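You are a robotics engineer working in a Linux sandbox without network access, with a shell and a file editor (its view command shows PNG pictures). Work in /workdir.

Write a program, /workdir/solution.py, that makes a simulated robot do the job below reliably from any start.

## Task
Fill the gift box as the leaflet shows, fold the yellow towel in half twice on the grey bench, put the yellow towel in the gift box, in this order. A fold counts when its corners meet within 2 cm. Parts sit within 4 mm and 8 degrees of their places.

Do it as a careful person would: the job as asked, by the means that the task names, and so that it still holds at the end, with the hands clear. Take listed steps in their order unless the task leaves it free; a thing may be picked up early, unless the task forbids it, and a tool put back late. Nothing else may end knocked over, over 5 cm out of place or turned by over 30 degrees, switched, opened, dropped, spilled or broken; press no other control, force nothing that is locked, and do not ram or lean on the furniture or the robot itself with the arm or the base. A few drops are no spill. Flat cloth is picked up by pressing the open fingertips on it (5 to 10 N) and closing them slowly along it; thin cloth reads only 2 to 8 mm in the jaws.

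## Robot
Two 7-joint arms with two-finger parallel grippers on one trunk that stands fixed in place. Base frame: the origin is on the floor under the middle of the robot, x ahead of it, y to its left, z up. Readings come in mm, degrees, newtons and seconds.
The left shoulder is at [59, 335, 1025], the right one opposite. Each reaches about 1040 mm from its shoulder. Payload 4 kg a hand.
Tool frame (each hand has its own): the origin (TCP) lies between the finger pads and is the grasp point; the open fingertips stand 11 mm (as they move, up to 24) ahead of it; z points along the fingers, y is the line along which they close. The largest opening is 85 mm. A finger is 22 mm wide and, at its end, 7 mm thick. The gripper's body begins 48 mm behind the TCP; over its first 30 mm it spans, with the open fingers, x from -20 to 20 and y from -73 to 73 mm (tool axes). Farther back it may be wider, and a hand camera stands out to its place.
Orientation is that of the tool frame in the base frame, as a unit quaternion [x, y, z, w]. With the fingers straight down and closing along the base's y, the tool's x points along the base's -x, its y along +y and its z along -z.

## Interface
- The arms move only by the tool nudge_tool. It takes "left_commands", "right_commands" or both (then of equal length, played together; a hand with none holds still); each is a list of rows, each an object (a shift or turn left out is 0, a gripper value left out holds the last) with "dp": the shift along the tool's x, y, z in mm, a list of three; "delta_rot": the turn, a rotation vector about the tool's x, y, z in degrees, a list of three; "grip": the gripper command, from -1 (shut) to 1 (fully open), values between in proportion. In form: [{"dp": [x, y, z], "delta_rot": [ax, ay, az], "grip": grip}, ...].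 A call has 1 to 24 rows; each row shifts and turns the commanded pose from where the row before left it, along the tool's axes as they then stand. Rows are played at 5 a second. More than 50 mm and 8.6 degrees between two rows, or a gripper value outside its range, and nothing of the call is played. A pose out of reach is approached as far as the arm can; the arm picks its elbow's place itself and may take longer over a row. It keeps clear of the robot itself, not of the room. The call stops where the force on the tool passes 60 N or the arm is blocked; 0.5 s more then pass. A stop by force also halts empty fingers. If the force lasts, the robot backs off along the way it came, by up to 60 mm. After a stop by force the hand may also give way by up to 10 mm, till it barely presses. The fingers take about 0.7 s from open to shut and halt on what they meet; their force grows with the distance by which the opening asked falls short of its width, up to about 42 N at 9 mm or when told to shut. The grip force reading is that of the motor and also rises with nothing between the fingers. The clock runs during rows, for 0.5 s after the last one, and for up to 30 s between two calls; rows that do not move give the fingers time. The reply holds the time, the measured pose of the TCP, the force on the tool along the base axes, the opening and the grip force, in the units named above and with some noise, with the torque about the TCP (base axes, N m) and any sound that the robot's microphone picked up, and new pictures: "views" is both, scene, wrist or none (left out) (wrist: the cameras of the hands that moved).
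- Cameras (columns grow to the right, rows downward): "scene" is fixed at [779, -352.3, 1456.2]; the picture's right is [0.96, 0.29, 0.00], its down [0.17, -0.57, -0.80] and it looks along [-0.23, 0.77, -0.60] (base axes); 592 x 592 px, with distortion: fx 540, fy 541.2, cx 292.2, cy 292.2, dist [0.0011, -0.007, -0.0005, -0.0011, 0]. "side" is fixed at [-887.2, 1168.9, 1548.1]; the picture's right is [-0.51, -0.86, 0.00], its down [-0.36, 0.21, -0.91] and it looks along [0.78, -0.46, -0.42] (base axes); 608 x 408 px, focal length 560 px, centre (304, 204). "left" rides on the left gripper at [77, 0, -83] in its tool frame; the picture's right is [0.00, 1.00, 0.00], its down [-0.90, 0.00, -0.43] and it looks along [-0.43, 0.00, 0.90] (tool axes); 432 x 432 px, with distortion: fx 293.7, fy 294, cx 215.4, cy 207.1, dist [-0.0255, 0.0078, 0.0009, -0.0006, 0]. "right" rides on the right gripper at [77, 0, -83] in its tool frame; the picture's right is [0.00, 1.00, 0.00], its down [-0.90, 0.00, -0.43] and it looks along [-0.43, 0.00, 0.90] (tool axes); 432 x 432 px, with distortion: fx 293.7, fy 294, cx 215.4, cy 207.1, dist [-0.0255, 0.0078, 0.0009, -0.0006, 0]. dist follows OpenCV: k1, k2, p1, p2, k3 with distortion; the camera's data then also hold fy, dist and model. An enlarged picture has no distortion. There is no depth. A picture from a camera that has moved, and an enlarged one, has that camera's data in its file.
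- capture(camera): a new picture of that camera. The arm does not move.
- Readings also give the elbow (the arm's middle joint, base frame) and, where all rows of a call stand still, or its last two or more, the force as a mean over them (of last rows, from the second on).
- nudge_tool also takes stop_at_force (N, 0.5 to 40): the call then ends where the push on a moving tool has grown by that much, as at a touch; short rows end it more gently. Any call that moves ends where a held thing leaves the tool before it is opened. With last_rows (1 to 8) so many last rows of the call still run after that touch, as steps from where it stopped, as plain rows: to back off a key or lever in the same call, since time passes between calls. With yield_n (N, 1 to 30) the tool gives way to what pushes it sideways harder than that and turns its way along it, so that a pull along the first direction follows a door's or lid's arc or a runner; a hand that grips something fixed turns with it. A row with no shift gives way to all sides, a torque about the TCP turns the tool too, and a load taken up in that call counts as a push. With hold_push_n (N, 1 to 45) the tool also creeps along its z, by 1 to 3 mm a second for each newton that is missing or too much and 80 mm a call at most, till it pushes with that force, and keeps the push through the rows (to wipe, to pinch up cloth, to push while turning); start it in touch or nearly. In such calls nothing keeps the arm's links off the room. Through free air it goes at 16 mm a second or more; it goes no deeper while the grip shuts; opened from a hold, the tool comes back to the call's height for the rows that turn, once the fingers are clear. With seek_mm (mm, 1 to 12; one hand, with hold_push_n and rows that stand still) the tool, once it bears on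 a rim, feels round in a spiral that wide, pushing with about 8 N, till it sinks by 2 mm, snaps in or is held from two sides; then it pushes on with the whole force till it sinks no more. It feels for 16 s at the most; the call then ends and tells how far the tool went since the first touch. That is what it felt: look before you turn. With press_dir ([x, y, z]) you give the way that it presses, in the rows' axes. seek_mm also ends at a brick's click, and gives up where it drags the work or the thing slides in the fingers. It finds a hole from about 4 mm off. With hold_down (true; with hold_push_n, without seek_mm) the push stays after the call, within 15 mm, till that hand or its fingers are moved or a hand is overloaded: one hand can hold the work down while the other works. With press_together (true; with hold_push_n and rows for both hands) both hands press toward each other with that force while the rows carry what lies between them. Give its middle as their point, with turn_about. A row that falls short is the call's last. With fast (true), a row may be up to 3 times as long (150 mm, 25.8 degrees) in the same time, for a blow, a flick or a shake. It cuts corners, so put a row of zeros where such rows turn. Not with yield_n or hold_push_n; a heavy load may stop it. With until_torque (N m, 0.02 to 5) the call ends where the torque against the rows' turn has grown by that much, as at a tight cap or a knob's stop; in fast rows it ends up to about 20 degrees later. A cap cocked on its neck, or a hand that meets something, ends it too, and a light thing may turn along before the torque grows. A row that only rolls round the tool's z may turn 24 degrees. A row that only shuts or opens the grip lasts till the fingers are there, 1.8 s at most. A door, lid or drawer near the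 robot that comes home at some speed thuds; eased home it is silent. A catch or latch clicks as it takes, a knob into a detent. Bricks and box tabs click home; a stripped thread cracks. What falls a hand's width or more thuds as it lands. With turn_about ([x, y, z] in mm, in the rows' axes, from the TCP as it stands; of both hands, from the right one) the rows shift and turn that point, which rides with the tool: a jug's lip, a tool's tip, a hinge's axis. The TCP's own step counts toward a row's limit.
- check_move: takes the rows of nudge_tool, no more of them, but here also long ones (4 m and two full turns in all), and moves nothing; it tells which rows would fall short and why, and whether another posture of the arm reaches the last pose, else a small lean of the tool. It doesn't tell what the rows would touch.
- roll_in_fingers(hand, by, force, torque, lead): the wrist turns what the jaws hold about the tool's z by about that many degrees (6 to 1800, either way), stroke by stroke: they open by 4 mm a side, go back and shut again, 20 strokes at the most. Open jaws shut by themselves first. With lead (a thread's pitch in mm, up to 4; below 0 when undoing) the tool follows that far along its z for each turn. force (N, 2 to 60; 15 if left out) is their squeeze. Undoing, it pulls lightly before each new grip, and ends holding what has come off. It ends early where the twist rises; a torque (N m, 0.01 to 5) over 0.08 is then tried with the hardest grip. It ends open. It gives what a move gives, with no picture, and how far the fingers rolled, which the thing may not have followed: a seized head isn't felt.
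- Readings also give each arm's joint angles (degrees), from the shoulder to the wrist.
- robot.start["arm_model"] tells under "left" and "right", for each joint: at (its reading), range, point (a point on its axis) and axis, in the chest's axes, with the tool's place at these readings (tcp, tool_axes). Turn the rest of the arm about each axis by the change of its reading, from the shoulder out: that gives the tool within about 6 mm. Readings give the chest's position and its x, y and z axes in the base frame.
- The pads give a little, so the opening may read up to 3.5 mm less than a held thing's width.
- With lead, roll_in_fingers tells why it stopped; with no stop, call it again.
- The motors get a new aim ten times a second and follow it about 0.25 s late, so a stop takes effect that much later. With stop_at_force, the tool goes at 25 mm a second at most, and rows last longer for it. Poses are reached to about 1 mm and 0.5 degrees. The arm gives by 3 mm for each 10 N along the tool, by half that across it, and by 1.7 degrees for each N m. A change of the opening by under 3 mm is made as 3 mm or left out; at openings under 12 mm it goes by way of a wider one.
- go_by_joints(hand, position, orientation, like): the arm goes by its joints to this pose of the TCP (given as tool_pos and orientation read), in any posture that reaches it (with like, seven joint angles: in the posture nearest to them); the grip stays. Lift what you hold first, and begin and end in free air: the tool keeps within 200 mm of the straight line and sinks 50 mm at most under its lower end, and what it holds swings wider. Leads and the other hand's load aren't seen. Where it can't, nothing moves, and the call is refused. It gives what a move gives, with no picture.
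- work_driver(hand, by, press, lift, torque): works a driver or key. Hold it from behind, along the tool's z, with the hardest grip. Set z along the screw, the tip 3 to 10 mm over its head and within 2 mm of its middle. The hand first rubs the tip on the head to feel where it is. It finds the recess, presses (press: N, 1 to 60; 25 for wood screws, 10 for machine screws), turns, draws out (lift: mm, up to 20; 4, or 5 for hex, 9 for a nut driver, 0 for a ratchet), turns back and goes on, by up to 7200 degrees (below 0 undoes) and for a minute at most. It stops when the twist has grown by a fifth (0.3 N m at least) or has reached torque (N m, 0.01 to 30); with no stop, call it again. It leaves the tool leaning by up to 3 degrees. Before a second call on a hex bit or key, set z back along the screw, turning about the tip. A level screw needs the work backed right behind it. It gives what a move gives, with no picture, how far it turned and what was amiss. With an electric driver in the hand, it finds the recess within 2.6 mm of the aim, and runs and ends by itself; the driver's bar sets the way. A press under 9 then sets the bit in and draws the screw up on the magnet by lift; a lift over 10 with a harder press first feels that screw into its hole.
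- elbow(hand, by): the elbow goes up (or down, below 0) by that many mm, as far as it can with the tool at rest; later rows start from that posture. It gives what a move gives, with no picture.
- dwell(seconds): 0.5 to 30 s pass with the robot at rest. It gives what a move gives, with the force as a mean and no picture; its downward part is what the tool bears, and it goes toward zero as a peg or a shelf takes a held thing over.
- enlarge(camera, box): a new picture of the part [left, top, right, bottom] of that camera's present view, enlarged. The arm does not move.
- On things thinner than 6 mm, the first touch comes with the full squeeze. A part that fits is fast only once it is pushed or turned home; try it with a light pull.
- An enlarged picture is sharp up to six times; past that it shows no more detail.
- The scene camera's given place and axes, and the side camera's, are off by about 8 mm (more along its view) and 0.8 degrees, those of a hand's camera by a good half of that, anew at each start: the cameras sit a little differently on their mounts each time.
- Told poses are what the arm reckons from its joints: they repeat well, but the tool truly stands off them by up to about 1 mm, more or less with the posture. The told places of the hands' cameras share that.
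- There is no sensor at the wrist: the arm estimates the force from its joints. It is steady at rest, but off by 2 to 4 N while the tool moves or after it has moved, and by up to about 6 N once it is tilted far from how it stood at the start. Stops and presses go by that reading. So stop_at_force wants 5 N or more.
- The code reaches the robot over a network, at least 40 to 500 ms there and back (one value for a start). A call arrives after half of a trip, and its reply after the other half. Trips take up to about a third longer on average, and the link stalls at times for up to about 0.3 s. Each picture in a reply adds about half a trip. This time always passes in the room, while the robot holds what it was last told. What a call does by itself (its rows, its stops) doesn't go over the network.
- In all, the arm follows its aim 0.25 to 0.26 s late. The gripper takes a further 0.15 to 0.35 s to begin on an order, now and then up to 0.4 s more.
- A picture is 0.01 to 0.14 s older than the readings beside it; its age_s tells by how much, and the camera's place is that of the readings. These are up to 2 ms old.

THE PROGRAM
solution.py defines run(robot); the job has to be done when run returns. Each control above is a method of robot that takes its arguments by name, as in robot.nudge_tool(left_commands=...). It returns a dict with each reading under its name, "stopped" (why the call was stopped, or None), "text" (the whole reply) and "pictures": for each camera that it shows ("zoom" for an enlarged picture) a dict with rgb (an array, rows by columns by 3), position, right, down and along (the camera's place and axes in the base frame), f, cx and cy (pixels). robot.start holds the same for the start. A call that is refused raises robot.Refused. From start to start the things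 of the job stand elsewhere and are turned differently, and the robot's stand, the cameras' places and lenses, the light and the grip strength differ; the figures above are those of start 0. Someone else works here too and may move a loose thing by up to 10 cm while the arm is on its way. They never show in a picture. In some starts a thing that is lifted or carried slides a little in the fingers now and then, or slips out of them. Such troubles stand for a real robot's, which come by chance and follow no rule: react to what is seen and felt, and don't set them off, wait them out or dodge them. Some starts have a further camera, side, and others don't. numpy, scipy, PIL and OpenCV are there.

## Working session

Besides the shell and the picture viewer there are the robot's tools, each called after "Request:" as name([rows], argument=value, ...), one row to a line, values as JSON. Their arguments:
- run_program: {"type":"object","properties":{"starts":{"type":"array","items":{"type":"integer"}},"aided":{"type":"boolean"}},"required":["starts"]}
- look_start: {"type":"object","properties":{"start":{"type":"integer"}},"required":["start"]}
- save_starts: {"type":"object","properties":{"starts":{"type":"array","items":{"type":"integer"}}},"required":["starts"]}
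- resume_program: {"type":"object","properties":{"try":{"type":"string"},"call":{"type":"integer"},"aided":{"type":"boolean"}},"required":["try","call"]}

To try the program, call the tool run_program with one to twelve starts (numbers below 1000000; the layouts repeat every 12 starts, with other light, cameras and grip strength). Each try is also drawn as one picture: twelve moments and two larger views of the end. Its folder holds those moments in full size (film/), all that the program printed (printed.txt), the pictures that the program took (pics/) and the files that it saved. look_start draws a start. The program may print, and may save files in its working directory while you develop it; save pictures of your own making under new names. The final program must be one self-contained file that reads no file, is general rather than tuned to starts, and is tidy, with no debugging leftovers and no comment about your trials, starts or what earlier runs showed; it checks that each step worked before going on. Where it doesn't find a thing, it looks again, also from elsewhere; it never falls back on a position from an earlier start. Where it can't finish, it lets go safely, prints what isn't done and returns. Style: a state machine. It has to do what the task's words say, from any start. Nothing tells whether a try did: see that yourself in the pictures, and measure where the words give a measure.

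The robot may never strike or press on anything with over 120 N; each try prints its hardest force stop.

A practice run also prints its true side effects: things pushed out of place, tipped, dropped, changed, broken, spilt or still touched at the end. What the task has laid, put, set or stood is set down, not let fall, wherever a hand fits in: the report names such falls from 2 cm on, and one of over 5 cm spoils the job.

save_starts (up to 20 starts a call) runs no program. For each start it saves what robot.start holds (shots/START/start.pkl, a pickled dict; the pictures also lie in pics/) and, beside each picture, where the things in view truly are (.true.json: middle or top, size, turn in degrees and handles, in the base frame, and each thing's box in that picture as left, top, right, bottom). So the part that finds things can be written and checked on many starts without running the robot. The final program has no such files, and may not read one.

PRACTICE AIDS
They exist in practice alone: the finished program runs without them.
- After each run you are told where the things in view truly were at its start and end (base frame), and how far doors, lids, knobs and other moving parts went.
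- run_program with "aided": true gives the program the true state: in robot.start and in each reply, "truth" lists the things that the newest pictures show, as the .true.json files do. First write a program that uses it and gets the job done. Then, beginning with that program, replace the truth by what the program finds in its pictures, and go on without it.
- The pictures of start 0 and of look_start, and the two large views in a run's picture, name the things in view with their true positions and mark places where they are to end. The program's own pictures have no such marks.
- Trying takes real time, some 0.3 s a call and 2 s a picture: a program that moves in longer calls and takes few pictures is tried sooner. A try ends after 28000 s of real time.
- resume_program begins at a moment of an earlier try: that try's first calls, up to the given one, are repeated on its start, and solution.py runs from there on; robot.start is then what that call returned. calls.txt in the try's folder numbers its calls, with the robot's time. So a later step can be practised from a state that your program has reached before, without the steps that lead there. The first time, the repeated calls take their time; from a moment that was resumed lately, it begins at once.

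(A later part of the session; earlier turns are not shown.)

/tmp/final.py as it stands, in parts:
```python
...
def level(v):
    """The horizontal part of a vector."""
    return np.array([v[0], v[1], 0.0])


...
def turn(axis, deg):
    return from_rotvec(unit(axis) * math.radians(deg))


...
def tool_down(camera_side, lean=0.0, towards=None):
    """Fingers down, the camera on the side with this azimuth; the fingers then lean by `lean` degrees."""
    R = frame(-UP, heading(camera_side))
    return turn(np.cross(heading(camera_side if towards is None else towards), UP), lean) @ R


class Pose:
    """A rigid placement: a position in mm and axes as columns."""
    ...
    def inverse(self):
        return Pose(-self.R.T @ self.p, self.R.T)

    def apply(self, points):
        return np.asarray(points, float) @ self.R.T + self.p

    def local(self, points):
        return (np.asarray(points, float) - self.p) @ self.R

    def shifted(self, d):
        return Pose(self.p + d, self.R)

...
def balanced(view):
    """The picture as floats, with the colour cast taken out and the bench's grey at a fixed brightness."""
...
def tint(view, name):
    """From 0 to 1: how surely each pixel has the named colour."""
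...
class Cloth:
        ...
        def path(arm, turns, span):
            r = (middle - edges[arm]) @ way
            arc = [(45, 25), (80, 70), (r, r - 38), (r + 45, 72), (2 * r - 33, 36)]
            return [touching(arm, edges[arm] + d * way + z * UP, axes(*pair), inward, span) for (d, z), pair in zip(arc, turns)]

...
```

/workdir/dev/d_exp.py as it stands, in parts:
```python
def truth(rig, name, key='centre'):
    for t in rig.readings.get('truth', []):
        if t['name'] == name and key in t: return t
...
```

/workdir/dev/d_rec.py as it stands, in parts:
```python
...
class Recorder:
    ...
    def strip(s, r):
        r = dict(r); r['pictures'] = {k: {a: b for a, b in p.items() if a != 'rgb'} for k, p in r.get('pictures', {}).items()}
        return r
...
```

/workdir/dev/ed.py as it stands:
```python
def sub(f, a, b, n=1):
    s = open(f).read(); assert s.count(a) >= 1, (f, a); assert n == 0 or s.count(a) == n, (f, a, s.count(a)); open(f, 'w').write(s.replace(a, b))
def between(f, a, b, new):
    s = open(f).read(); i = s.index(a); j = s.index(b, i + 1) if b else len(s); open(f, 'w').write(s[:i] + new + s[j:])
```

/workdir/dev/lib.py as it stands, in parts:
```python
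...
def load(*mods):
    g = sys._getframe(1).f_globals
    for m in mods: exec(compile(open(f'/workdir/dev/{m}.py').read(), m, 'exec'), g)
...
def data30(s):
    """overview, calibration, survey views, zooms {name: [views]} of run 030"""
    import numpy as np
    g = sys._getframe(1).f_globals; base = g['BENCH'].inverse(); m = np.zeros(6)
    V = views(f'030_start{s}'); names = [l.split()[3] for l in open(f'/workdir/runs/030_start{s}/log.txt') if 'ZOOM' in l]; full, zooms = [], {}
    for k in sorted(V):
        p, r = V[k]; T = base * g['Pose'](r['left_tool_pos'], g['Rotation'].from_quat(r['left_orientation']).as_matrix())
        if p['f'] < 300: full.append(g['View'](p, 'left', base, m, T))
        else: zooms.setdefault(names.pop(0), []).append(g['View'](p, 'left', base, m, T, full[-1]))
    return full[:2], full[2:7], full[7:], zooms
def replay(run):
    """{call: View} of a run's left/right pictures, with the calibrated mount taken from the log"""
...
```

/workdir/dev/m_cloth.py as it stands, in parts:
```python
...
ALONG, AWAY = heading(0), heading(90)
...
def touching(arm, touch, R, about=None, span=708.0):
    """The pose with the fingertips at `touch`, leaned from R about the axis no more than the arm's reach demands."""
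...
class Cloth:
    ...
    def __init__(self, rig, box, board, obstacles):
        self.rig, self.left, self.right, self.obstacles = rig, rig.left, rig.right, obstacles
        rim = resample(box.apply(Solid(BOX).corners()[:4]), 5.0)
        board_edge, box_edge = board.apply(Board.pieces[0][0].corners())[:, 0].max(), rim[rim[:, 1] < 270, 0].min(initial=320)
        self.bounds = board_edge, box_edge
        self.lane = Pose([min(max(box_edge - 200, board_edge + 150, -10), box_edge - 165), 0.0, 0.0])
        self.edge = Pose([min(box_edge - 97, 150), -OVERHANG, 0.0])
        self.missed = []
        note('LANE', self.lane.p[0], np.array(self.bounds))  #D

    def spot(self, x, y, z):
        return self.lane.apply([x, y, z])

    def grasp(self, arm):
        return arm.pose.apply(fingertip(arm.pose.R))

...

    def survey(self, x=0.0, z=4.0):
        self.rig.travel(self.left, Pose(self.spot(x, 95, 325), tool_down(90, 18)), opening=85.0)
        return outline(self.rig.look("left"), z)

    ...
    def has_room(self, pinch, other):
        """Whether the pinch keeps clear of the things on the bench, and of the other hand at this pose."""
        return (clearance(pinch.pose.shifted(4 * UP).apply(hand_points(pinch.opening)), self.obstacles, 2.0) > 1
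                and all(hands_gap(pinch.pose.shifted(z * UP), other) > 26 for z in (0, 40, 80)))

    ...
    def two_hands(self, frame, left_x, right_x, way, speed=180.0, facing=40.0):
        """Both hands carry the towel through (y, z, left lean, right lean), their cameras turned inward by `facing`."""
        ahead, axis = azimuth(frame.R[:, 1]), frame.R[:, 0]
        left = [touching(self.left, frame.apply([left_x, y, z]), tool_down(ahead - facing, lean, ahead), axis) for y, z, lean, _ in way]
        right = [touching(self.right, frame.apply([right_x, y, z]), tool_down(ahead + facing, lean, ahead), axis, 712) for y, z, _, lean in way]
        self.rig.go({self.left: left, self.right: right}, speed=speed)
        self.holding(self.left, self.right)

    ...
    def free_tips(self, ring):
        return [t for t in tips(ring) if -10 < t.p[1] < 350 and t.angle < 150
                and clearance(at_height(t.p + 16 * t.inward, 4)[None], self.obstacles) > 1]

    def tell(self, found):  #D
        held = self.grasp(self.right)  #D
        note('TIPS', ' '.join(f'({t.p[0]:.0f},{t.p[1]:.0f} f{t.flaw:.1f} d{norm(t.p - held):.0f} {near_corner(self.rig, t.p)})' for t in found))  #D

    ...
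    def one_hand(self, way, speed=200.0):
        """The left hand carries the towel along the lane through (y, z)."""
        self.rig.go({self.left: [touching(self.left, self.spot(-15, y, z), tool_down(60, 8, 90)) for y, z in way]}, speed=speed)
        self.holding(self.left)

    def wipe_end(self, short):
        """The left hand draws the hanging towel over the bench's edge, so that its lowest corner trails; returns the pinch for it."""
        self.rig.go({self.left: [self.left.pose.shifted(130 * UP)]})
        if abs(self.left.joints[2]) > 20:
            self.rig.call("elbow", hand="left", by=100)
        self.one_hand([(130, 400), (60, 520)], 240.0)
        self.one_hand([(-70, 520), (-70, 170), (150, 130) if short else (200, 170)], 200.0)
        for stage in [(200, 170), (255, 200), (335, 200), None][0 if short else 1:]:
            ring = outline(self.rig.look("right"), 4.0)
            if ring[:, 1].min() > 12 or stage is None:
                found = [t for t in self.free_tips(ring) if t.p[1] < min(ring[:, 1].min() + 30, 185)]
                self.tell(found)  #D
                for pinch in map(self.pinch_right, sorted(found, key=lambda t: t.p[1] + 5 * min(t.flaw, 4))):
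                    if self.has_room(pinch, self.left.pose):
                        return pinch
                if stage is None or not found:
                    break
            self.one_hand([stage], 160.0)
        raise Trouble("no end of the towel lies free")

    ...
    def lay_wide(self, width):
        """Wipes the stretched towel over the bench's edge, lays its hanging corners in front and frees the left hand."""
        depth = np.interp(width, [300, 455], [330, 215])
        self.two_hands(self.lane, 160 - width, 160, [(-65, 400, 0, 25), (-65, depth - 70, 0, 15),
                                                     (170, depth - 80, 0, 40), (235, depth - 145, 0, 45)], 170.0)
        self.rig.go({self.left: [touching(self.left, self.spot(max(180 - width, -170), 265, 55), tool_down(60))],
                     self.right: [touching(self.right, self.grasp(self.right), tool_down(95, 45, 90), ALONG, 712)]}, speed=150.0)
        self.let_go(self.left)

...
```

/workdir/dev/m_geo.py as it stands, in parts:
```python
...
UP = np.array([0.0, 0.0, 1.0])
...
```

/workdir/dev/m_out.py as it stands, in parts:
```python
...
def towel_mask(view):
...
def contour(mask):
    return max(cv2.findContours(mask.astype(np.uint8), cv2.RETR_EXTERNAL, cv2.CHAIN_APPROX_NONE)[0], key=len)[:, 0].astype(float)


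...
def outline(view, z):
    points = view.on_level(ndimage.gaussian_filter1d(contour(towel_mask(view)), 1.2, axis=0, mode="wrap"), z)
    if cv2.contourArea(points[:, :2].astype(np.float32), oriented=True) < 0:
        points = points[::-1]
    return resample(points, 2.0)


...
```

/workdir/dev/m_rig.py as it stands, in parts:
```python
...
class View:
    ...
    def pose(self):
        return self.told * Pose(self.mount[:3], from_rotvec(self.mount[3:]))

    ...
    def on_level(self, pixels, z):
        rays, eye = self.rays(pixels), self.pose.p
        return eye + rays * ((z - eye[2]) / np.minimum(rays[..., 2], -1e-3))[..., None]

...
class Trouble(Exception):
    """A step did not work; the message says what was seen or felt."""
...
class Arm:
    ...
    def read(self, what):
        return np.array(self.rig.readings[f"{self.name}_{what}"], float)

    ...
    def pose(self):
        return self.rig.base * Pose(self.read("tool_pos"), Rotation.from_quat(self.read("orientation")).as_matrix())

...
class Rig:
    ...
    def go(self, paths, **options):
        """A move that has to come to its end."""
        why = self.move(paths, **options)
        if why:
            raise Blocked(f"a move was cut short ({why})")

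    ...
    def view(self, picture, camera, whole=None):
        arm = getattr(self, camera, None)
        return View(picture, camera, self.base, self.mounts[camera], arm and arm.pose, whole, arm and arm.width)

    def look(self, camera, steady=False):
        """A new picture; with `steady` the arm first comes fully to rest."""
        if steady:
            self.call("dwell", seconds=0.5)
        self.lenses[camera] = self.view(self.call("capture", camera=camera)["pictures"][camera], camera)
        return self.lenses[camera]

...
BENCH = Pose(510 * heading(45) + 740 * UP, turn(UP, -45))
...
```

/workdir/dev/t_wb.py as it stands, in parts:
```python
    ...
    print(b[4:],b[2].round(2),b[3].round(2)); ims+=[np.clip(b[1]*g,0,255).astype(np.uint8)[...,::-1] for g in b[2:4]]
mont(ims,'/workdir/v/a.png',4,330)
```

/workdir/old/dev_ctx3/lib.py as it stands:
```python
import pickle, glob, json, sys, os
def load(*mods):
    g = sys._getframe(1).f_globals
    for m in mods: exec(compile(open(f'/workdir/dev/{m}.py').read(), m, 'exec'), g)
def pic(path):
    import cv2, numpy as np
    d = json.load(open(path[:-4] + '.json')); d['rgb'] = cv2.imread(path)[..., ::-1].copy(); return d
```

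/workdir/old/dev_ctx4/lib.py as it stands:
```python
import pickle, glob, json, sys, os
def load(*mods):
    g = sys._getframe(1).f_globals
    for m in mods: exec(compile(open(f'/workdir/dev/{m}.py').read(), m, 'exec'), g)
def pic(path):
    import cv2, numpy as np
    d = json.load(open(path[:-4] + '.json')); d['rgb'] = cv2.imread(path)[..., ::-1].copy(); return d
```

```bash
cd /workdir/dev; python3 - <<'E'
from ed import *
between('m_cloth.py', "        for stage in [(200, 170), (255, 200), (335, 200), None]", "        raise Trouble(\"no end of the towel lies free\")", '''        stages, sidesteps = [(200, 170), (255, 200), (335, 200), (350, 270)][0 if short else 1:], [-85.0]
        while True:
            ring, found = outline(self.rig.look("right"), 4.0), None
            if ring[:, 1].min() > 12 or not stages:
                found = [t for t in self.free_tips(ring) if t.p[1] < min(ring[:, 1].min() + 30, 185)]
                self.tell(found)  #D
                for pinch in map(self.pinch_right, sorted(found, key=lambda t: t.p[1] + 5 * min(t.flaw, 4))):
                    if self.has_room(pinch, self.left.pose):
                        return pinch
            if found and sidesteps:
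                self.rig.go({self.left: [self.left.pose.shifted(sidesteps.pop() * ALONG)]}, speed=160.0)
            elif stages and found != []:
                self.one_hand([stages.pop(0)], 160.0)
            else:
    ''')
sub('m_cloth.py', '''        depth = np.interp(width, [300, 455], [330, 215])
        self.two_hands(self.lane, 160 - width, 160, [(-65, 400, 0, 25), (-65, depth - 70, 0, 15),
                                                     (170, depth - 80, 0, 40), (235, depth - 145, 0, 45)], 170.0)
''', '''        depth, slack = np.interp(width, [300, 455], [330, 215]), np.interp(width, [300, 455], [0, 35])
        self.two_hands(self.lane, 160 - width, 160 - slack, [(-65, 400, 0, 25), (-65, depth - 70, 0, 15),
                                                             (170, depth - 80, 0, 40), (235, depth - 145, 0, 45)], 170.0)
''')
sub('m_cloth.py', "touching(self.right, self.grasp(self.right), tool_down(95, 45, 90), ALONG, 712)", "touching(self.right, self.spot(160, 235, depth - 145), tool_down(95, 45, 90), ALONG, 712)")
E
grep -n "def wipe_end" -A24 m_cloth.py | tail -8; cat ed.py; cat m_out.py; cat m_col.py
```

```text
224-                self.rig.go({self.left: [self.left.pose.shifted(sidesteps.pop() * ALONG)]}, speed=160.0)
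225-            elif stages and found != []:
226-                self.one_hand([stages.pop(0)], 160.0)
227-            else:
228-            raise Trouble("no end of the towel lies free")
229-
230-    def stretch(self):
231-        """Lifts the towel in both hands and draws them apart until it pulls; returns how far apart they are."""
def sub(f, a, b, n=1):
    s = open(f).read(); assert s.count(a) >= 1, (f, a); assert n == 0 or s.count(a) == n, (f, a, s.count(a)); open(f, 'w').write(s.replace(a, b))
def between(f, a, b, new):
    s = open(f).read(); i = s.index(a); j = s.index(b, i + 1) if b else len(s); open(f, 'w').write(s[:i] + new + s[j:])


# ---------------------------------------------------------------- seeing the towel

SHORT, LONG = 280.0, 420.0


def towel_mask(view):
    r, g, b = np.moveaxis(balanced(view), 2, 0)
    depth, hue = (g - b) / (g + 15), (g - b) / np.maximum(r - b, 1.0)
    sure = (depth > 0.5) & (hue > 0.55) & (hue < 1.4)
    likely = sure | ((depth > 0.2) & (hue > 0.68) & (hue < 1.4))
    likely |= (depth > 0.17) & (hue > 0.55) & (hue < 1.4) & (ndimage.distance_transform_edt(~ndimage.binary_opening(likely)) < 6)
    labels, _ = ndimage.label(cv2.morphologyEx(likely.astype(np.uint8), cv2.MORPH_OPEN, np.ones((3, 3))))
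    votes = np.bincount(labels[sure & (labels > 0)], minlength=2)
    if votes.max() < 60:
        raise Trouble("the towel is not in view")
    return ndimage.binary_fill_holes(labels == votes.argmax())


def contour(mask):
    return max(cv2.findContours(mask.astype(np.uint8), cv2.RETR_EXTERNAL, cv2.CHAIN_APPROX_NONE)[0], key=len)[:, 0].astype(float)


def resample(points, step):
    closed = np.vstack([points, points[:1]])
    s = np.concatenate([[0], np.cumsum(np.linalg.norm(np.diff(closed, axis=0), axis=1))])
    t = np.arange(0, s[-1], step)
    return np.column_stack([np.interp(t, s, closed[:, i]) for i in range(points.shape[1])])


def outline(view, z):
    points = view.on_level(ndimage.gaussian_filter1d(contour(towel_mask(view)), 1.2, axis=0, mode="wrap"), z)
    if cv2.contourArea(points[:, :2].astype(np.float32), oriented=True) < 0:
        points = points[::-1]
    return resample(points, 2.0)


class Tip:
    """A convex corner of an outline, with the two edges that leave it."""

    def __init__(self, ring, i):
        self.edges, self.runs, self.paths, middles, self.bend = [], [], [], [], 0.0
        for way in (1, -1):
            path = ring[(i + way * np.arange(min(170, len(ring) // 2))) % len(ring)]
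            near = path[3:17]
            d = np.linalg.svd(near - near.mean(axis=0))[2][0]
            d = d * np.sign(d @ (near[-1] - near[0]))
            self.bend = max(self.bend, np.abs((near - near.mean(axis=0)) @ np.cross(UP, d)).max())
            n = 17
            while n < len(path):
                chord = unit(path[n] - path[3])
                if np.abs((path[3:n] - path[3]) @ np.cross(UP, chord)).max() > 2.0 + 0.05 * n:
                    break
                n += 1
            self.edges.append(d), self.runs.append(2.0 * max(n - 3, 10)), self.paths.append(path), middles.append(near.mean(axis=0))
        self.angle = angle_between(*self.edges)
        t = np.linalg.lstsq(np.column_stack([self.edges[0], -self.edges[1]]), middles[1] - middles[0], rcond=None)[0]
        self.p = middles[0] + t[0] * self.edges[0]
        self.blunt = norm(self.p - ring[i])
        if self.blunt > 5:
            self.p = ring[i]
        self.inward = unit(unit(self.paths[0][14] - self.p) + unit(self.paths[1][14] - self.p))
        self.flaw = abs(self.angle - 90) / 12 + max(0, self.blunt - 2.5) / 2 + max(0, self.bend - 0.8) / 1.0

    def squareness(self):
        """The way the first edge runs, if the corner is square: from the straight parts of both edges."""
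        ways = []
        for path, run, square in zip(self.paths, self.runs, (0, -90)):
            line = path[4:int(min(run, 130) / 2)]
            way = np.linalg.svd(line - line.mean(axis=0))[2][0]
            ways.append(heading(azimuth(way * (way @ (line[-1] - line[0]))) + square) * len(line) ** 3)
        return unit(sum(ways))


def tips(ring):
    ahead, behind = unit(np.roll(ring, -8, axis=0) - ring), unit(ring - np.roll(ring, 8, axis=0))
    bend = np.degrees(np.arctan2(np.cross(behind, ahead)[:, 2], (behind * ahead).sum(axis=1)))
    peaks = np.flatnonzero((bend == ndimage.maximum_filter1d(bend, 13, mode="wrap")) & (bend > 45))
    return [Tip(ring, i) for i in peaks]


def near_end(ring):
    """The tips at the left and the right end of the side of the outline that faces the robot."""
    front = [t for t in tips(ring) if t.p[1] < ring[:, 1].min() + 110]
    if not front:
        return None, None
    return min(front, key=lambda t: 0.7 * t.p[1] + t.p[0]), min(front, key=lambda t: 0.7 * t.p[1] - t.p[0])


def near_hem(ring):
    """The ends of a whole short hem that lies flat, in one layer, and faces the robot; None if there is none."""
    a, b = near_end(ring)
    if a is None or cv2.contourArea(ring[:, :2].astype(np.float32)) < 0.55 * SHORT * LONG or not SHORT - 20 < norm(b.p - a.p) < SHORT + 25:
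        return None
    hem = Pose(a.p, turn(UP, azimuth(b.p - a.p)))
    x, y, _ = hem.local(ring).T
    front = (x > 20) & (x < SHORT - 20) & (y < 50)
    sides = [(y > 15) & (y < 80) & (np.abs(x - end) < 60) for end in (0, SHORT)]
    if min(side.sum() for side in sides) < 15 or np.ptp(y[front]) > 14 or max(np.ptp(x[side]) for side in sides) > 20:
        return None
    slope, start = np.polyfit(x[front], y[front], 1)
    ends = [np.median(x[side & (y < 45)]) for side in sides]
    return [hem.apply([end, start + slope * end, 0]) for end in ends] if abs(ends[1] - ends[0] - SHORT) < 14 else None


class Oblong:
    """The rectangle that fits an outline: its frame at the near left corner, its size, and how well it is filled."""

    def __init__(self, ring):
        flat = ring[:, :2].astype(np.float32)
        R = turn(UP, (cv2.minAreaRect(flat)[2] + 45) % 90 - 45)
        for _ in range(2):
            local = ring @ R
            low, high = local.min(axis=0), local.max(axis=0)
            inner = (local > low + 0.12 * (high - low)) & (local < high - 0.12 * (high - low))
            lower = local < (low + high) / 2
            sides = [[local[inner[:, 1 - i] & (lower[:, i] == first)] for first in (True, False)] for i in (0, 1)]
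            slopes = [np.polyfit(side[:, 1 - i], side[:, i], 1)[0] * (1 if i else -1) for i in (0, 1) for side in sides[i]]
            R, fitted = R @ turn(UP, math.degrees(np.median(slopes))), R
        low, high = ([np.median(sides[i][k][:, i]) for i in (0, 1)] for k in (0, 1))
        self.frame, self.size = Pose(fitted @ [*low, 0.0], fitted), np.subtract(high, low)
        self.overall = np.ptp(local[:, :2], axis=0)
        self.fill = cv2.contourArea(flat) / self.overall.prod()

    def measures(self, size, slack=14.0):
        """Whether it is a neat stack of this size, with no layer standing out by more than `slack`."""
        note('OBLONG', self.frame.p, azimuth(self.frame.R[:, 0]), self.size, self.overall, f'{self.fill:.3f}')  #D
        return np.abs(self.size - size).max() < 10 and (self.overall - size).max() < slack and self.fill > 0.88


def bounding_corner(ring, frame, ways):
    """The corner of the box round the outline's layers, at the end that these signs of the frame's x and y point to."""
    local = (frame.local(ring) * [*ways, 1])[:, :2]
    near = local[np.abs(local - local[local.sum(axis=1).argmax()]).max(axis=1) < 32]
    return frame.apply([*(np.percentile(near, 92, axis=0) * ways), 0.0])


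# ---------------------------------------------------------------- colours

GREY = 150.0
# Hue, its leeway, and the least chroma (as a share of the bench's brightness) and saturation of each colour.
COLOURS = {"green": (126, 30, 0.15, 0.2), "orange": (21, 9.5, 0.2, 0.58), "pink": (334, 17, 0.2, 0.17), "purple": (268, 22, 0.1, 0.15),
           "blue": (224, 14, 0.14, 0.25), "red": (2, 12, 0.22, 0.33), "teal": (174, 26, 0.15, 0.25),
           "wood": (36, 6.5, 0.15, 0.24), "navy": (224, 16, 0.07, 0.3)}


def cached(function):
    def lookup(view, *key):
        if (function, *key) not in view.cache:
            view.cache[(function, *key)] = function(view, *key)
        return view.cache[(function, *key)]
    return lookup


def ramp(excess, width):
    return np.clip(0.5 + excess / width, 0, 1).astype(np.float32)


def sample(image, pixels):
    """The image's values at these places; zero outside it."""
    pixels = np.asarray(pixels, np.float32)
    flat = pixels.reshape(-1, pixels.shape[-2], 2)
    return cv2.remap(image, flat, None, cv2.INTER_LINEAR).reshape(pixels.shape[:-1] + image.shape[2:])


def greys(colours):
    """Those of these colours that are plain grey but for a cast that they have in common."""
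    colours = colours[(colours.sum(axis=1) > 180) & (colours.max(axis=1) < 250)]
    grey = colours[np.ptp(colours, axis=1) < 0.36 * colours.mean(axis=1)]
    return colours[np.ptp(colours / cast_of(grey), axis=1) < 0.18 * colours.mean(axis=1)] if len(grey) else grey


def cast_of(grey):
    return np.median(grey / grey.mean(axis=1, keepdims=True), axis=0)


@cached
def balanced(view):
    """The picture as floats, with the colour cast taken out and the bench's grey at a fixed brightness."""
    rgb = cv2.GaussianBlur(view.rgb, (0, 0), 0.7).astype(np.float32)
    grid = np.stack(np.meshgrid(*(np.arange(8, n - 8, 4) for n in view.size)), axis=-1)
    colours = sample(rgb, grid)
    if view.whole:
        there = sample(balanced(view.whole), view.whole.project(view.pose.p + 1e4 * view.rays(grid)))
        return rgb * (there.mean(axis=(0, 1)) / colours.mean(axis=(0, 1))).astype(np.float32)
    x, y, _ = np.moveaxis(view.on_level(grid, 0.0), 2, 0)
    for grey in (greys(colours[(x > -450) & (x < 650) & (y > 0) & (y < 500)]), greys(colours.reshape(-1, 3))):
        if len(grey) > 100:
            return rgb / cast_of(grey) * np.float32(GREY / np.percentile(grey.mean(axis=1), 58))
    return rgb


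@cached
def shades(view):
    """Hue, saturation and brightness."""
    return cv2.split(cv2.cvtColor(balanced(view).astype(np.float32) / GREY, cv2.COLOR_RGB2HSV))


@cached
def tint(view, name):
    """From 0 to 1: how surely each pixel has the named colour."""
    hue, saturation, value = shades(view)
    if name == "black":
        r, g, b = cv2.split(balanced(view) / GREY)
        return np.minimum.reduce([ramp(0.44 - value, 0.12), ramp(0.12 - saturation * value, 0.05), ramp(0.03 - g + (r + b) / 2, 0.02)])
    if name == "white":
        return np.minimum(ramp(value - 1.12, 0.15), ramp(0.16 - saturation, 0.08))
    middle, leeway, chroma, least = COLOURS[name]
    return np.minimum.reduce([ramp(leeway - np.abs(wrap(hue - middle)), 4), ramp(saturation * value - chroma, 0.05), ramp(saturation - least, 0.08)])


def flat_matches(view, image, z, template, count=1, step=4.0):
    """The poses at which a flat pattern, template(x, y), best matches the image laid on the level z; best first."""
    reach = view.on_level(view.c, z)[:2] + np.array([[-560.0], [560.0]])
    x, y = np.meshgrid(*(np.arange(low, high, step) for low, high in reach.T))
    plan = sample(image, view.project(np.stack([x, y, np.full_like(x, z)], axis=-1)))
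    u, v = np.meshgrid(*[np.arange(-220.0, 221.0, step)] * 2)
    found = []
    for yaw in range(0, 360, 4):
        c, s, _ = heading(yaw)
        score = cv2.matchTemplate(plan, template(c * u + s * v, c * v - s * u).astype(np.float32), cv2.TM_CCORR)
        _, best, _, corner = cv2.minMaxLoc(score)
        found.append((best * step ** 2, Pose([*(reach[0] + 220 + step * np.array(corner)), 0.0], turn(UP, yaw))))
    scores = np.array([score for score, _ in found])
    peaks = [match for match, top in zip(found, ndimage.maximum_filter1d(scores, 9, mode="wrap")) if match[0] == top]
    return sorted(peaks, key=lambda match: -match[0])[:count]
```

```bash
cd /workdir/dev; python3 - <<'E'
from ed import *
sub('m_cloth.py', '''            else:
            raise Trouble("no end of the towel lies free")''', '''            else:
                raise Trouble("no end of the towel lies free")''')
E
cat > t_tm.py <<'E'
from lib import *
load('m_geo','m_kin','m_rig','d_exp','m_col','m_out')
V=replay('044_start69'); v=V[477]
r,g,b=np.moveaxis(balanced(v),2,0); depth,hue=(g-b)/(g+15),(g-b)/np.maximum(r-b,1.0)
m=towel_mask(v); sure=(depth>0.5)&(hue>0.55)&(hue<1.4)
im=v.rgb.copy(); im[contour(m)[:,1].astype(int),contour(m)[:,0].astype(int)]=(255,0,0)
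H=np.clip((hue-0.4)*400,0,255).astype(np.uint8); D=np.clip(depth*300,0,255).astype(np.uint8)
cv2.imwrite('/workdir/v/a.png',np.hstack([im[...,::-1],cv2.applyColorMap(H,cv2.COLORMAP_JET),cv2.applyColorMap(D,cv2.COLORMAP_JET)]))
print(np.percentile(hue[sure],[2,10,50,90]),np.percentile(depth[sure],[2,10,50,90]))
w=tint(v,'wood')>0.5; print(np.percentile(hue[w],[2,10,50,90,98]),np.percentile(depth[w],[2,10,50,90,98]))
E
python3 t_tm.py
```

```text
[0.74919321 0.7626552  0.77036732 0.77669805] [0.57326764 0.68291426 0.69393736 0.70047921]
[0.53897899 0.56563979 0.60593653 0.63678914 0.67558415] [0.17759846 0.22398797 0.25703374 0.28333315 0.32507552]
```

View /workdir/v/a.png

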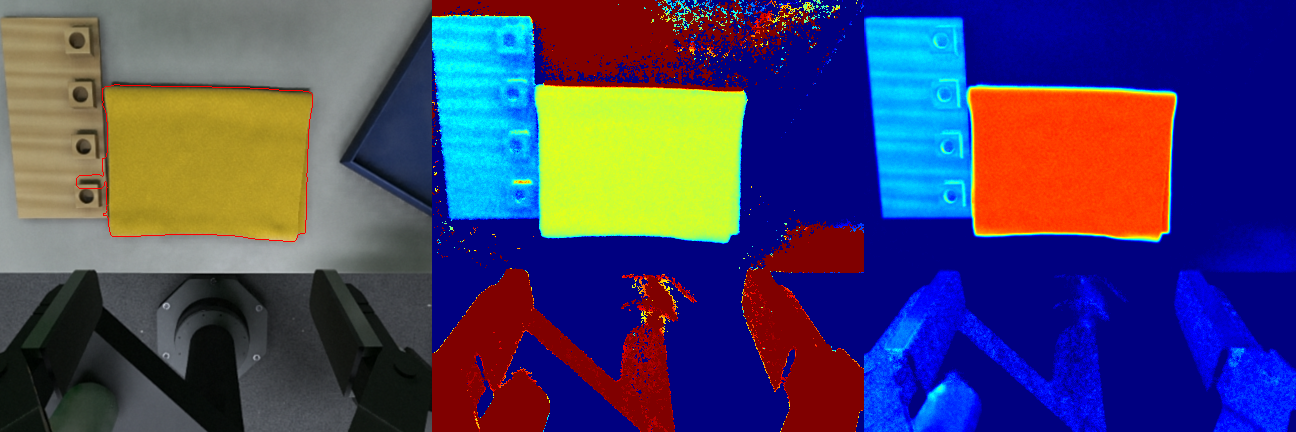

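```bash
cd /workdir/dev; cp m_out.py /tmp/m_out_old.py; python3 - <<'E'
from ed import *
sub('m_out.py', """    labels, _ = ndimage.label(cv2.morphologyEx(likely.astype""", """    likely &= sure | ~ndimage.binary_dilation(ndimage.binary_opening((tint(view, "wood") > 0.5) & ~sure, iterations=4), iterations=8)
    labels, _ = ndimage.label(cv2.morphologyEx(likely.astype""")
E
cat > t_tm2.py <<'E'
from lib import *
load('m_geo','m_kin','m_rig','d_exp','m_col')
exec(open('/tmp/m_out_old.py').read()); old=towel_mask
load('m_out')
res=[]
for d in sorted(glob.glob('/workdir/runs/04[34]_*')):
    run=os.path.basename(d); L=open(d+'/log.txt').read().split('\n'); c0=[int(l.split()[0][1:]) for l in L if 'LANE' in l]
    if not c0: continue
    V=replay(run)
    for k,v in V.items():
        if k>c0[0] and v.whole is None:
            try: a=old(v); b=towel_mask(v)
            except Trouble: continue
            res.append(((a^b).sum(),run,k,a.sum(),v.rgb,a,b) if (a^b).sum()>60 else ((a^b).sum(),run,k,0,0,0,0))
res.sort(key=lambda r:-r[0]); print(len(res),[r[:3] for r in res[:12]])
ims=[]
for r in res[:8]:
    im=r[4].copy()
    for m,c in ((r[5],(255,0,0)),(r[6],(0,0,255))): P=contour(m).astype(int); im[P[:,1],P[:,0]]=c
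    ims.append(im[...,::-1])
cv2.imwrite('/workdir/v/a.png',np.vstack([np.hstack(ims[:4]),np.hstack(ims[4:8])]))
E
python3 t_tm2.py
```

```text
251 [(np.int64(10428), '044_start69', 467), (np.int64(9920), '043_start51', 402), (np.int64(6430), '044_start69', 470), (np.int64(5993), '044_start64', 634), (np.int64(5625), '044_start69', 561), (np.int64(5333), '043_start55', 348), (np.int64(4879), '044_start62', 446), (np.int64(4711), '044_start64', 512), (np.int64(4613), '043_start59', 389), (np.int64(4449), '044_start64', 631), (np.int64(4301), '044_start65', 362), (np.int64(3894), '044_start60', 359)]
```

View /workdir/v/a.png

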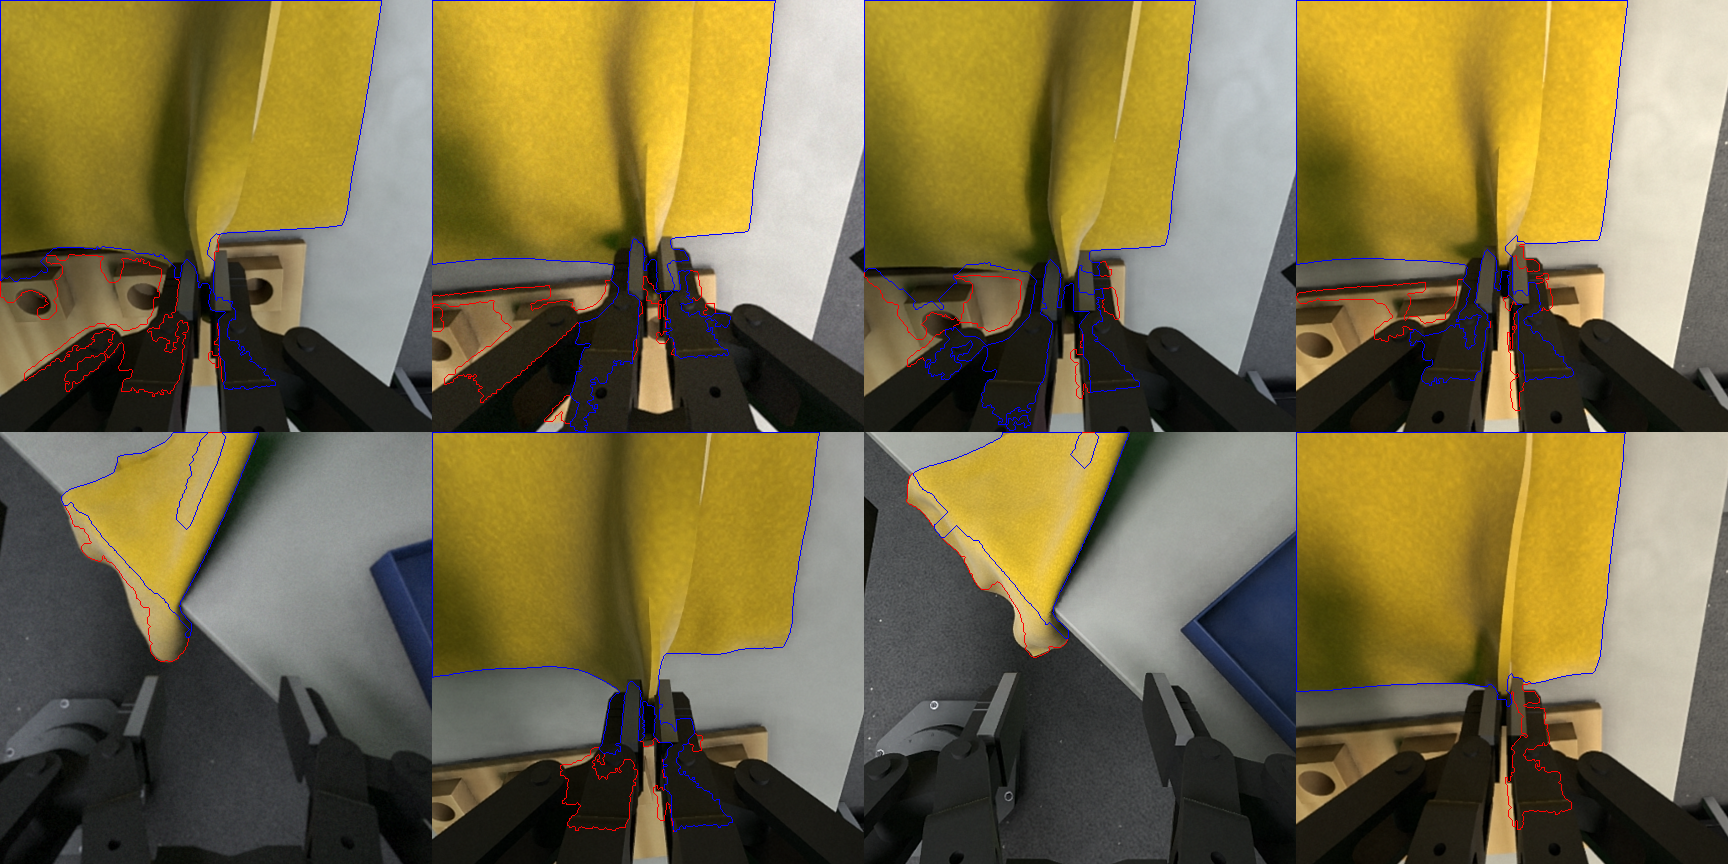

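```bash
cd /workdir/dev; grep -n "def painted" -A12 m_*.py; grep -n "class Board" -A8 m_*.py; grep -n "outline(\|towel_mask(" m_*.py | grep -v m_job1
```

```text
m_part.py:110:def painted(view, corner_sets, margin):
m_part.py-111-    """The pixels that these convex bodies cover, widened by `margin` pixels."""
m_part.py-112-    mask = np.zeros(view.rgb.shape[:2], np.uint8)
m_part.py-113-    for corners in corner_sets:
m_part.py-114-        hull = cv2.convexHull(np.clip(view.project(corners), -4000, 4000).round().astype(np.int32))
m_part.py-115-        cv2.fillConvexPoly(mask, hull, 1)
m_part.py-116-        cv2.polylines(mask, [hull], True, 1, 1 + 2 * round(margin))
m_part.py-117-    return mask > 0
m_part.py-118-
m_part.py-119-
m_part.py-120-@cached
m_part.py-121-def behind_fingers(view):
m_part.py-122-    if view.tool is None:
m_part.py:361:class Board:
m_part.py-362-    """The wooden board that the parts came on: a slab with four blocks."""
m_part.py-363-
m_part.py-364-    pieces = [(Solid((130, 270, BOARD_TOP)), np.array([0, 0, BOARD_TOP / 2]))]
m_part.py-365-    pieces += [(Solid((32, 32, 14)), np.array([42.0, y, BOARD_TOP + 7])) for y in (-101.3, -33.8, 33.8, 101.3)]
m_part.py-366-
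m_part.py-367-    def edges(self, eye):
m_part.py-368-        found = [(solid.edges(eye - middle), middle) for solid, middle in self.pieces]
m_part.py-369-        return np.vstack([points + middle for (points, _), middle in found]), np.vstack([ways for (_, ways), _ in found])
m_cloth.py:96:        return outline(self.rig.look("left"), z)
m_cloth.py:216:            ring, found = outline(self.rig.look("right"), 4.0), None
m_cloth.py:329:        found = [t for t in tips(outline(self.rig.look(arm.name), 4.0)) if norm(level(t.p - spot)) < leeway and t.flaw < 3]
m_job.py:250:        self.ring = outline(view, 18.0)
m_out.py:8:def towel_mask(view):
m_out.py:33:def outline(view, z):
m_out.py:34:    points = view.on_level(ndimage.gaussian_filter1d(contour(towel_mask(view)), 1.2, axis=0, mode="wrap"), z)
m_part.py:399:        ring = outline(view, 20.0)
```

```bash
cd /workdir/dev; sed -n 390,409p m_part.py; cp /tmp/m_out_old.py m_out.py; python3 - <<'E'
from ed import *
sub('m_out.py', "def towel_mask(view):\n", 'def towel_mask(view, board):\n    """The towel\'s pixels. Pale ones count too, but not before the wooden board, if its pose is given."""\n')
sub('m_out.py', """    labels, _ = ndimage.label(cv2.morphologyEx(likely.astype""", """    if board:
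        x, y, _ = np.moveaxis(board.local(view.on_level(np.moveaxis(np.indices(view.size), 0, 2).swapaxes(0, 1), 15.0)), 2, 0)
        likely &= (depth > 0.42) | (np.abs(x) > 78) | (np.abs(y) > 155)
    labels, _ = ndimage.label(cv2.morphologyEx(likely.astype""")
sub('m_out.py', "def outline(view, z):\n    points = view.on_level(ndimage.gaussian_filter1d(contour(towel_mask(view))", "def outline(view, z, board=None):\n    points = view.on_level(ndimage.gaussian_filter1d(contour(towel_mask(view, board))")
sub('m_cloth.py', 'outline(self.rig.look("left"), z)', 'self.see(self.left, z)')
sub('m_cloth.py', 'outline(self.rig.look("right"), 4.0)', 'self.see(self.right)')
sub('m_cloth.py', 'outline(self.rig.look(arm.name), 4.0)', 'self.see(arm)')
sub('m_cloth.py', "    def survey(self, x=0.0, z=4.0):", '''    def see(self, arm, z=4.0):
        """The towel's outline at this height, as this hand's camera sees it."""
        return outline(self.rig.look(arm.name), z, self.board)

    def survey(self, x=0.0, z=4.0):''')
sub('m_cloth.py', "self.rig, self.left, self.right, self.obstacles = rig, rig.left, rig.right, obstacles", "self.rig, self.left, self.right, self.board, self.obstacles = rig, rig.left, rig.right, board, obstacles")
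sub('t_tm2.py', "load('m_out')", "load('m_out','m_box','m_part')")
sub('t_tm2.py', "    V=replay(run)\n", "    V=replay(run); t=[v.truth['keepsake'] for v in V.values() if 'keepsake' in v.truth][-1]; board=Pose(level(BENCH.inverse().apply(t['centre'])),turn(UP,t['yaw']+45))\n")
sub('t_tm2.py', "b=towel_mask(v)", "b=towel_mask(v,board)")
E
python3 t_tm2.py
```

```text
        return []
    front = np.percentile(points[:, 1], 0.5)
    left = points[points[:, 1] < front + 60, 0].min()
    return [(Solid((450, 100, 330)), Pose([left + 215, front - 5, 0], turn([1, 0, 0], -30)) * Pose([0, 50, 150]))]


def heap_obstacle(view):
    """A block for the towel's heap."""
    try:
        ring = outline(view, 20.0)
    except Trouble:
        return []
    (x, y), size, yaw = cv2.minAreaRect(ring[:, :2].astype(np.float32))
    return [(Solid((size[0] - 15, size[1] - 15, 60)), Pose([x, y, 30], turn(UP, yaw)))]


def box_obstacles(box):
    pieces = [((101.2, 270, INSERT_TOP), -94.4, 0), ((290, 270, 4), 0, 0)]
    pieces += [wall for side in (-1, 1) for wall in (((3, 270, 36), side * 143.5, 0), ((290, 3, 36), 0, side * 133.5))]
    return [(Solid(size), box * Pose([x, y, size[2] / 2])) for size, x, y in pieces]
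251 [(np.int64(19052), '044_start69', 470), (np.int64(18209), '043_start59', 389), (np.int64(18115), '043_start51', 402), (np.int64(14643), '043_start59', 392), (np.int64(14161), '044_start69', 467), (np.int64(12203), '044_start64', 634), (np.int64(9756), '043_start51', 399), (np.int64(8815), '043_start55', 351), (np.int64(8534), '043_start55', 348), (np.int64(6101), '044_start62', 499), (np.int64(5665), '044_start62', 504), (np.int64(5581), '043_start59', 387)]
```

View /workdir/v/a.png

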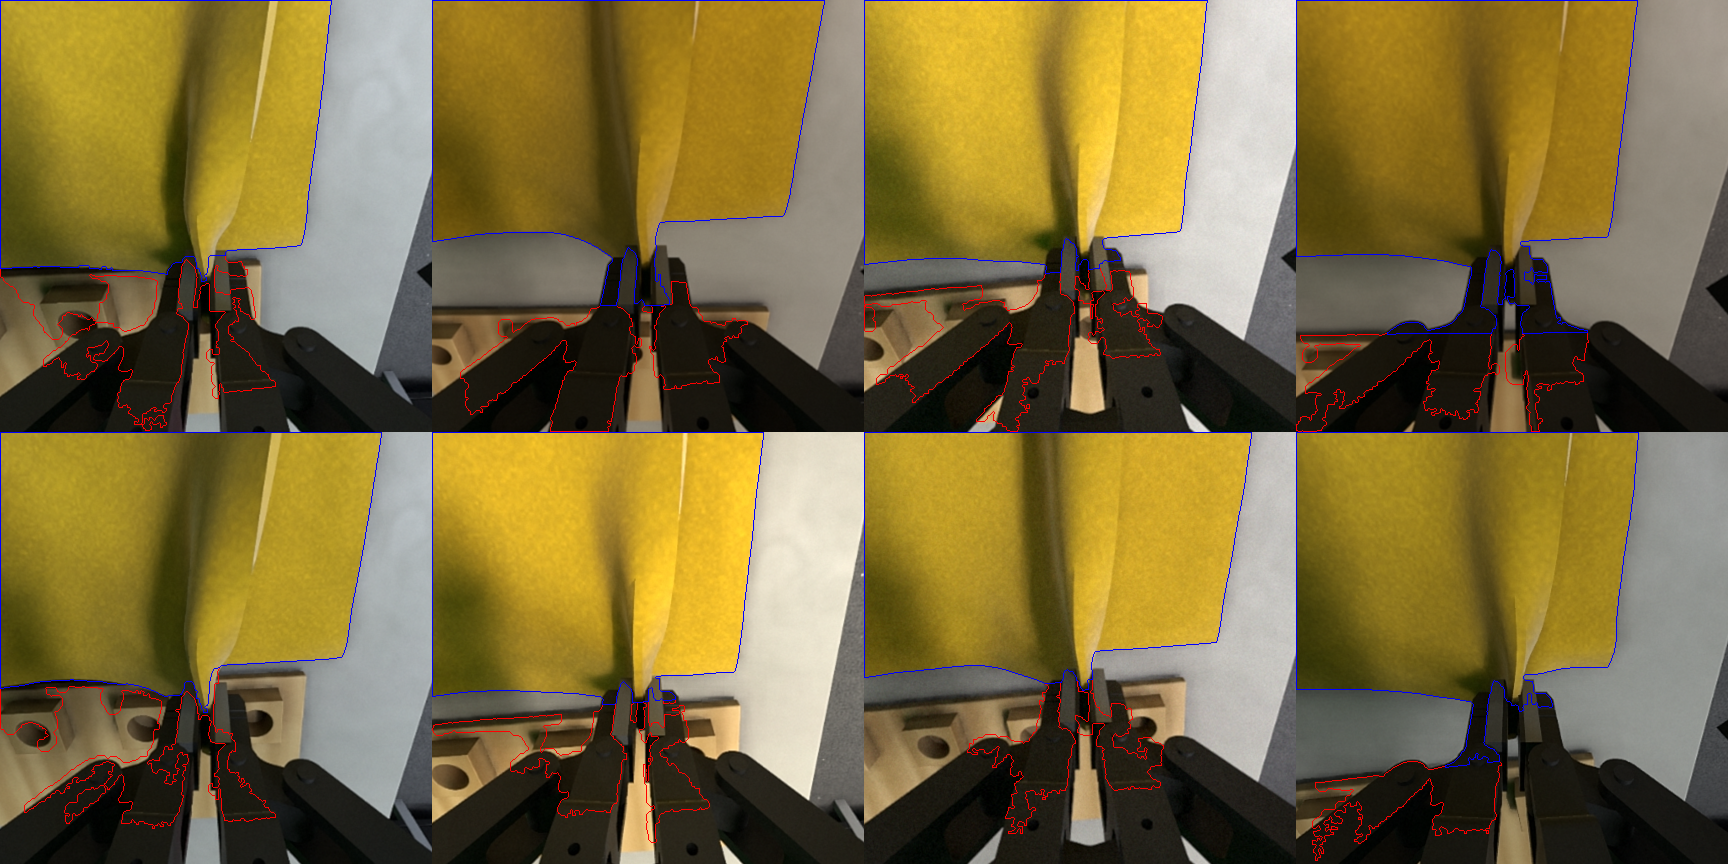

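```bash
cd /workdir/dev; cat > t_fold.py <<'E'
import glob,re,sys,numpy as np
def C(l): return np.array(eval(l[l.rindex('[['):l.rindex(']]')+2]),float)
def folds(pat):
    for d in sorted(glob.glob(f'/workdir/runs/{pat}')):
        L=[l for l in open(d+'/log.txt').read().split('\n') if '  . ' not in l and '  ! ' not in l]
        F=None
        for l in L:
            w=l.split()
            if len(w)<3: continue
            if w[2]=='NEAR' and 'None' not in l:
                if F and 'GAP1' in F: yield F
                F={'run':d[-11:].strip('/'),'call':w[0][1:],'near':l}
            elif F is not None: F.setdefault(w[2],[]).append(l)
        if F and 'GAP1' in F: yield F
if __name__=='__main__':
  for F in folds(sys.argv[1]):
    try: c=C(F['GAP1'][0])
    except Exception: continue
    t=C(F['TOOK'][0]); up=list(np.argsort(t[:,1])[:2]); up.sort(key=lambda i:t[i,0]); low=[{0:1,1:0,2:3,3:2}[i] for i in up]
    h=C(F['HEM'][0]); lo=F['LOW'][0]; g=[np.array(eval(x)) for x in re.findall(r'\[-?\d[^\[\]]*\]',lo[lo.index('LOW'):])[:2]]; cl=C(lo)
    I=lambda x:str(np.round(x).astype(int).tolist()).replace(' ','')
    s=f"{F['run']}@{F['call']} hem0y{I(h[low,1])} low-grasp L{I((cl[up[0]]-g[0])[:2])} R{I((cl[up[1]]-g[1])[:2])} grasp-lowerC L{I((g[0]-cl[low[0]])[:2])} R{I((g[1]-cl[low[1]])[:2])} gap1 L{I((c[up[0]]-c[low[0]])[:2])} R{I((c[up[1]]-c[low[1]])[:2])}"
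    if 'GAP2' in F:
        c2=C(F['GAP2'][0]); s+=f" g2 {F['GAP2'][0].split()[4]} "+I((c2[[up[0],up[1],low[1]]]-c2[low[0]])[:,:2])
    if 'GAP3' in F: s+=' g3 '+F['GAP3'][0].split()[4]
    print(s)
E
python3 t_fold.py '0[34]*_*' 2>&1 | tail -40
```

```text
036_start26@327 hem0y[59,51] low-grasp L[-11,1] R[12,-2] grasp-lowerC L[4,31] R[-20,24] gap1 L[-7,6] R[-9,-3] g2 16 [[-7,3],[-8,1],[8,1]] g3 45
036_start32@454 hem0y[46,44] low-grasp L[-13,0] R[11,-3] grasp-lowerC L[8,32] R[-20,25] gap1 L[-5,8] R[-11,-3] g2 21 [[-6,9],[1,-3],[13,-1]] g3 24
036_start33@438 hem0y[53,63] low-grasp L[0,1] R[12,-3] grasp-lowerC L[4,33] R[-25,23] gap1 L[-6,9] R[-14,-6] g2 14 [[-7,7],[-1,-3],[7,4]] g3 21
041_start37@165 hem0y[50,56] low-grasp L[-10,0] R[15,-2] grasp-lowerC L[3,34] R[-23,21] gap1 L[-5,6] R[-11,-5] g2 17 [[-5,6],[-9,6],[7,10]] g3 16
041_start39@128 hem0y[56,44] low-grasp L[-12,1] R[12,-3] grasp-lowerC L[7,28] R[-18,22] gap1 L[-4,2] R[-7,-7] g2 17 [[-2,2],[-5,1],[11,6]]
041_start42@94 hem0y[54,54] low-grasp L[-12,-2] R[13,-2] grasp-lowerC L[5,32] R[-19,21] gap1 L[-6,7] R[-6,-3] g2 15 [[-7,5],[-10,5],[5,5]]
041_start43@165 hem0y[39,44] low-grasp L[-9,-1] R[13,-2] grasp-lowerC L[7,30] R[-21,21] gap1 L[-3,5] R[-9,-5]
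041_start46@85 hem0y[51,59] low-grasp L[-11,-2] R[11,-1] grasp-lowerC L[3,33] R[-22,20] gap1 L[-7,3] R[-11,-7] g2 18 [[-7,5],[-11,2],[6,9]]
043_start51@384 hem0y[46,50] low-grasp L[-15,0] R[7,-3] grasp-lowerC L[6,36] R[-23,20] gap1 L[-9,10] R[-17,6] g2 13 [[-8,10],[-4,7],[4,6]] g3 19
043_start55@333 hem0y[54,45] low-grasp L[-10,0] R[12,-2] grasp-lowerC L[4,31] R[-22,22] gap1 L[-7,4] R[-12,-6] g2 14 [[-7,5],[-7,4],[6,9]] g3 17
043_start58@413 hem0y[30,49] low-grasp L[-12,0] R[12,-1] grasp-lowerC L[2,32] R[-28,20] gap1 L[-10,14] R[-15,-5] g2 19 [[-11,14],[-2,-2],[1,2]]
043_start58@583 hem0y[46,43] low-grasp L[-13,0] R[4,-6] grasp-lowerC L[6,33] R[-23,22] gap1 L[-10,9] R[-20,-4] g2 16 [[-11,9],[2,2],[5,10]]
043_start59@374 hem0y[47,54] low-grasp L[-13,-1] R[11,-1] grasp-lowerC L[4,34] R[-22,20] gap1 L[-8,9] R[-12,-8] g2 14 [[-7,8],[-9,-2],[3,6]] g3 15
044_start62@486 hem0y[57,54] low-grasp L[-13,0] R[9,0] grasp-lowerC L[7,38] R[-21,21] gap1 L[-9,4] R[-14,-6] g2 22 [[-9,5],[0,-5],[13,2]] g3 19
044_start64@494 hem0y[49,26] low-grasp L[-7,1] R[8,-2] grasp-lowerC L[7,32] R[-18,23] gap1 L[0,14] R[-8,9] g2 25 [[0,15],[-9,2],[8,-9]]
044_start64@616 hem0y[48,32] low-grasp L[-9,1] R[8,-3] grasp-lowerC L[7,31] R[-17,21] gap1 L[-3,4] R[-9,5]
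044_start65@443 hem0y[47,43] low-grasp L[-15,1] R[10,-2] grasp-lowerC L[8,30] R[-19,24] gap1 L[-7,5] R[-10,-3] g2 16 [[-7,4],[-6,-2],[8,-1]] g3 14
044_start69@452 hem0y[55,54] low-grasp L[-11,-1] R[13,-2] grasp-lowerC L[7,34] R[-24,21] gap1 L[-7,-4] R[-15,-11]
```

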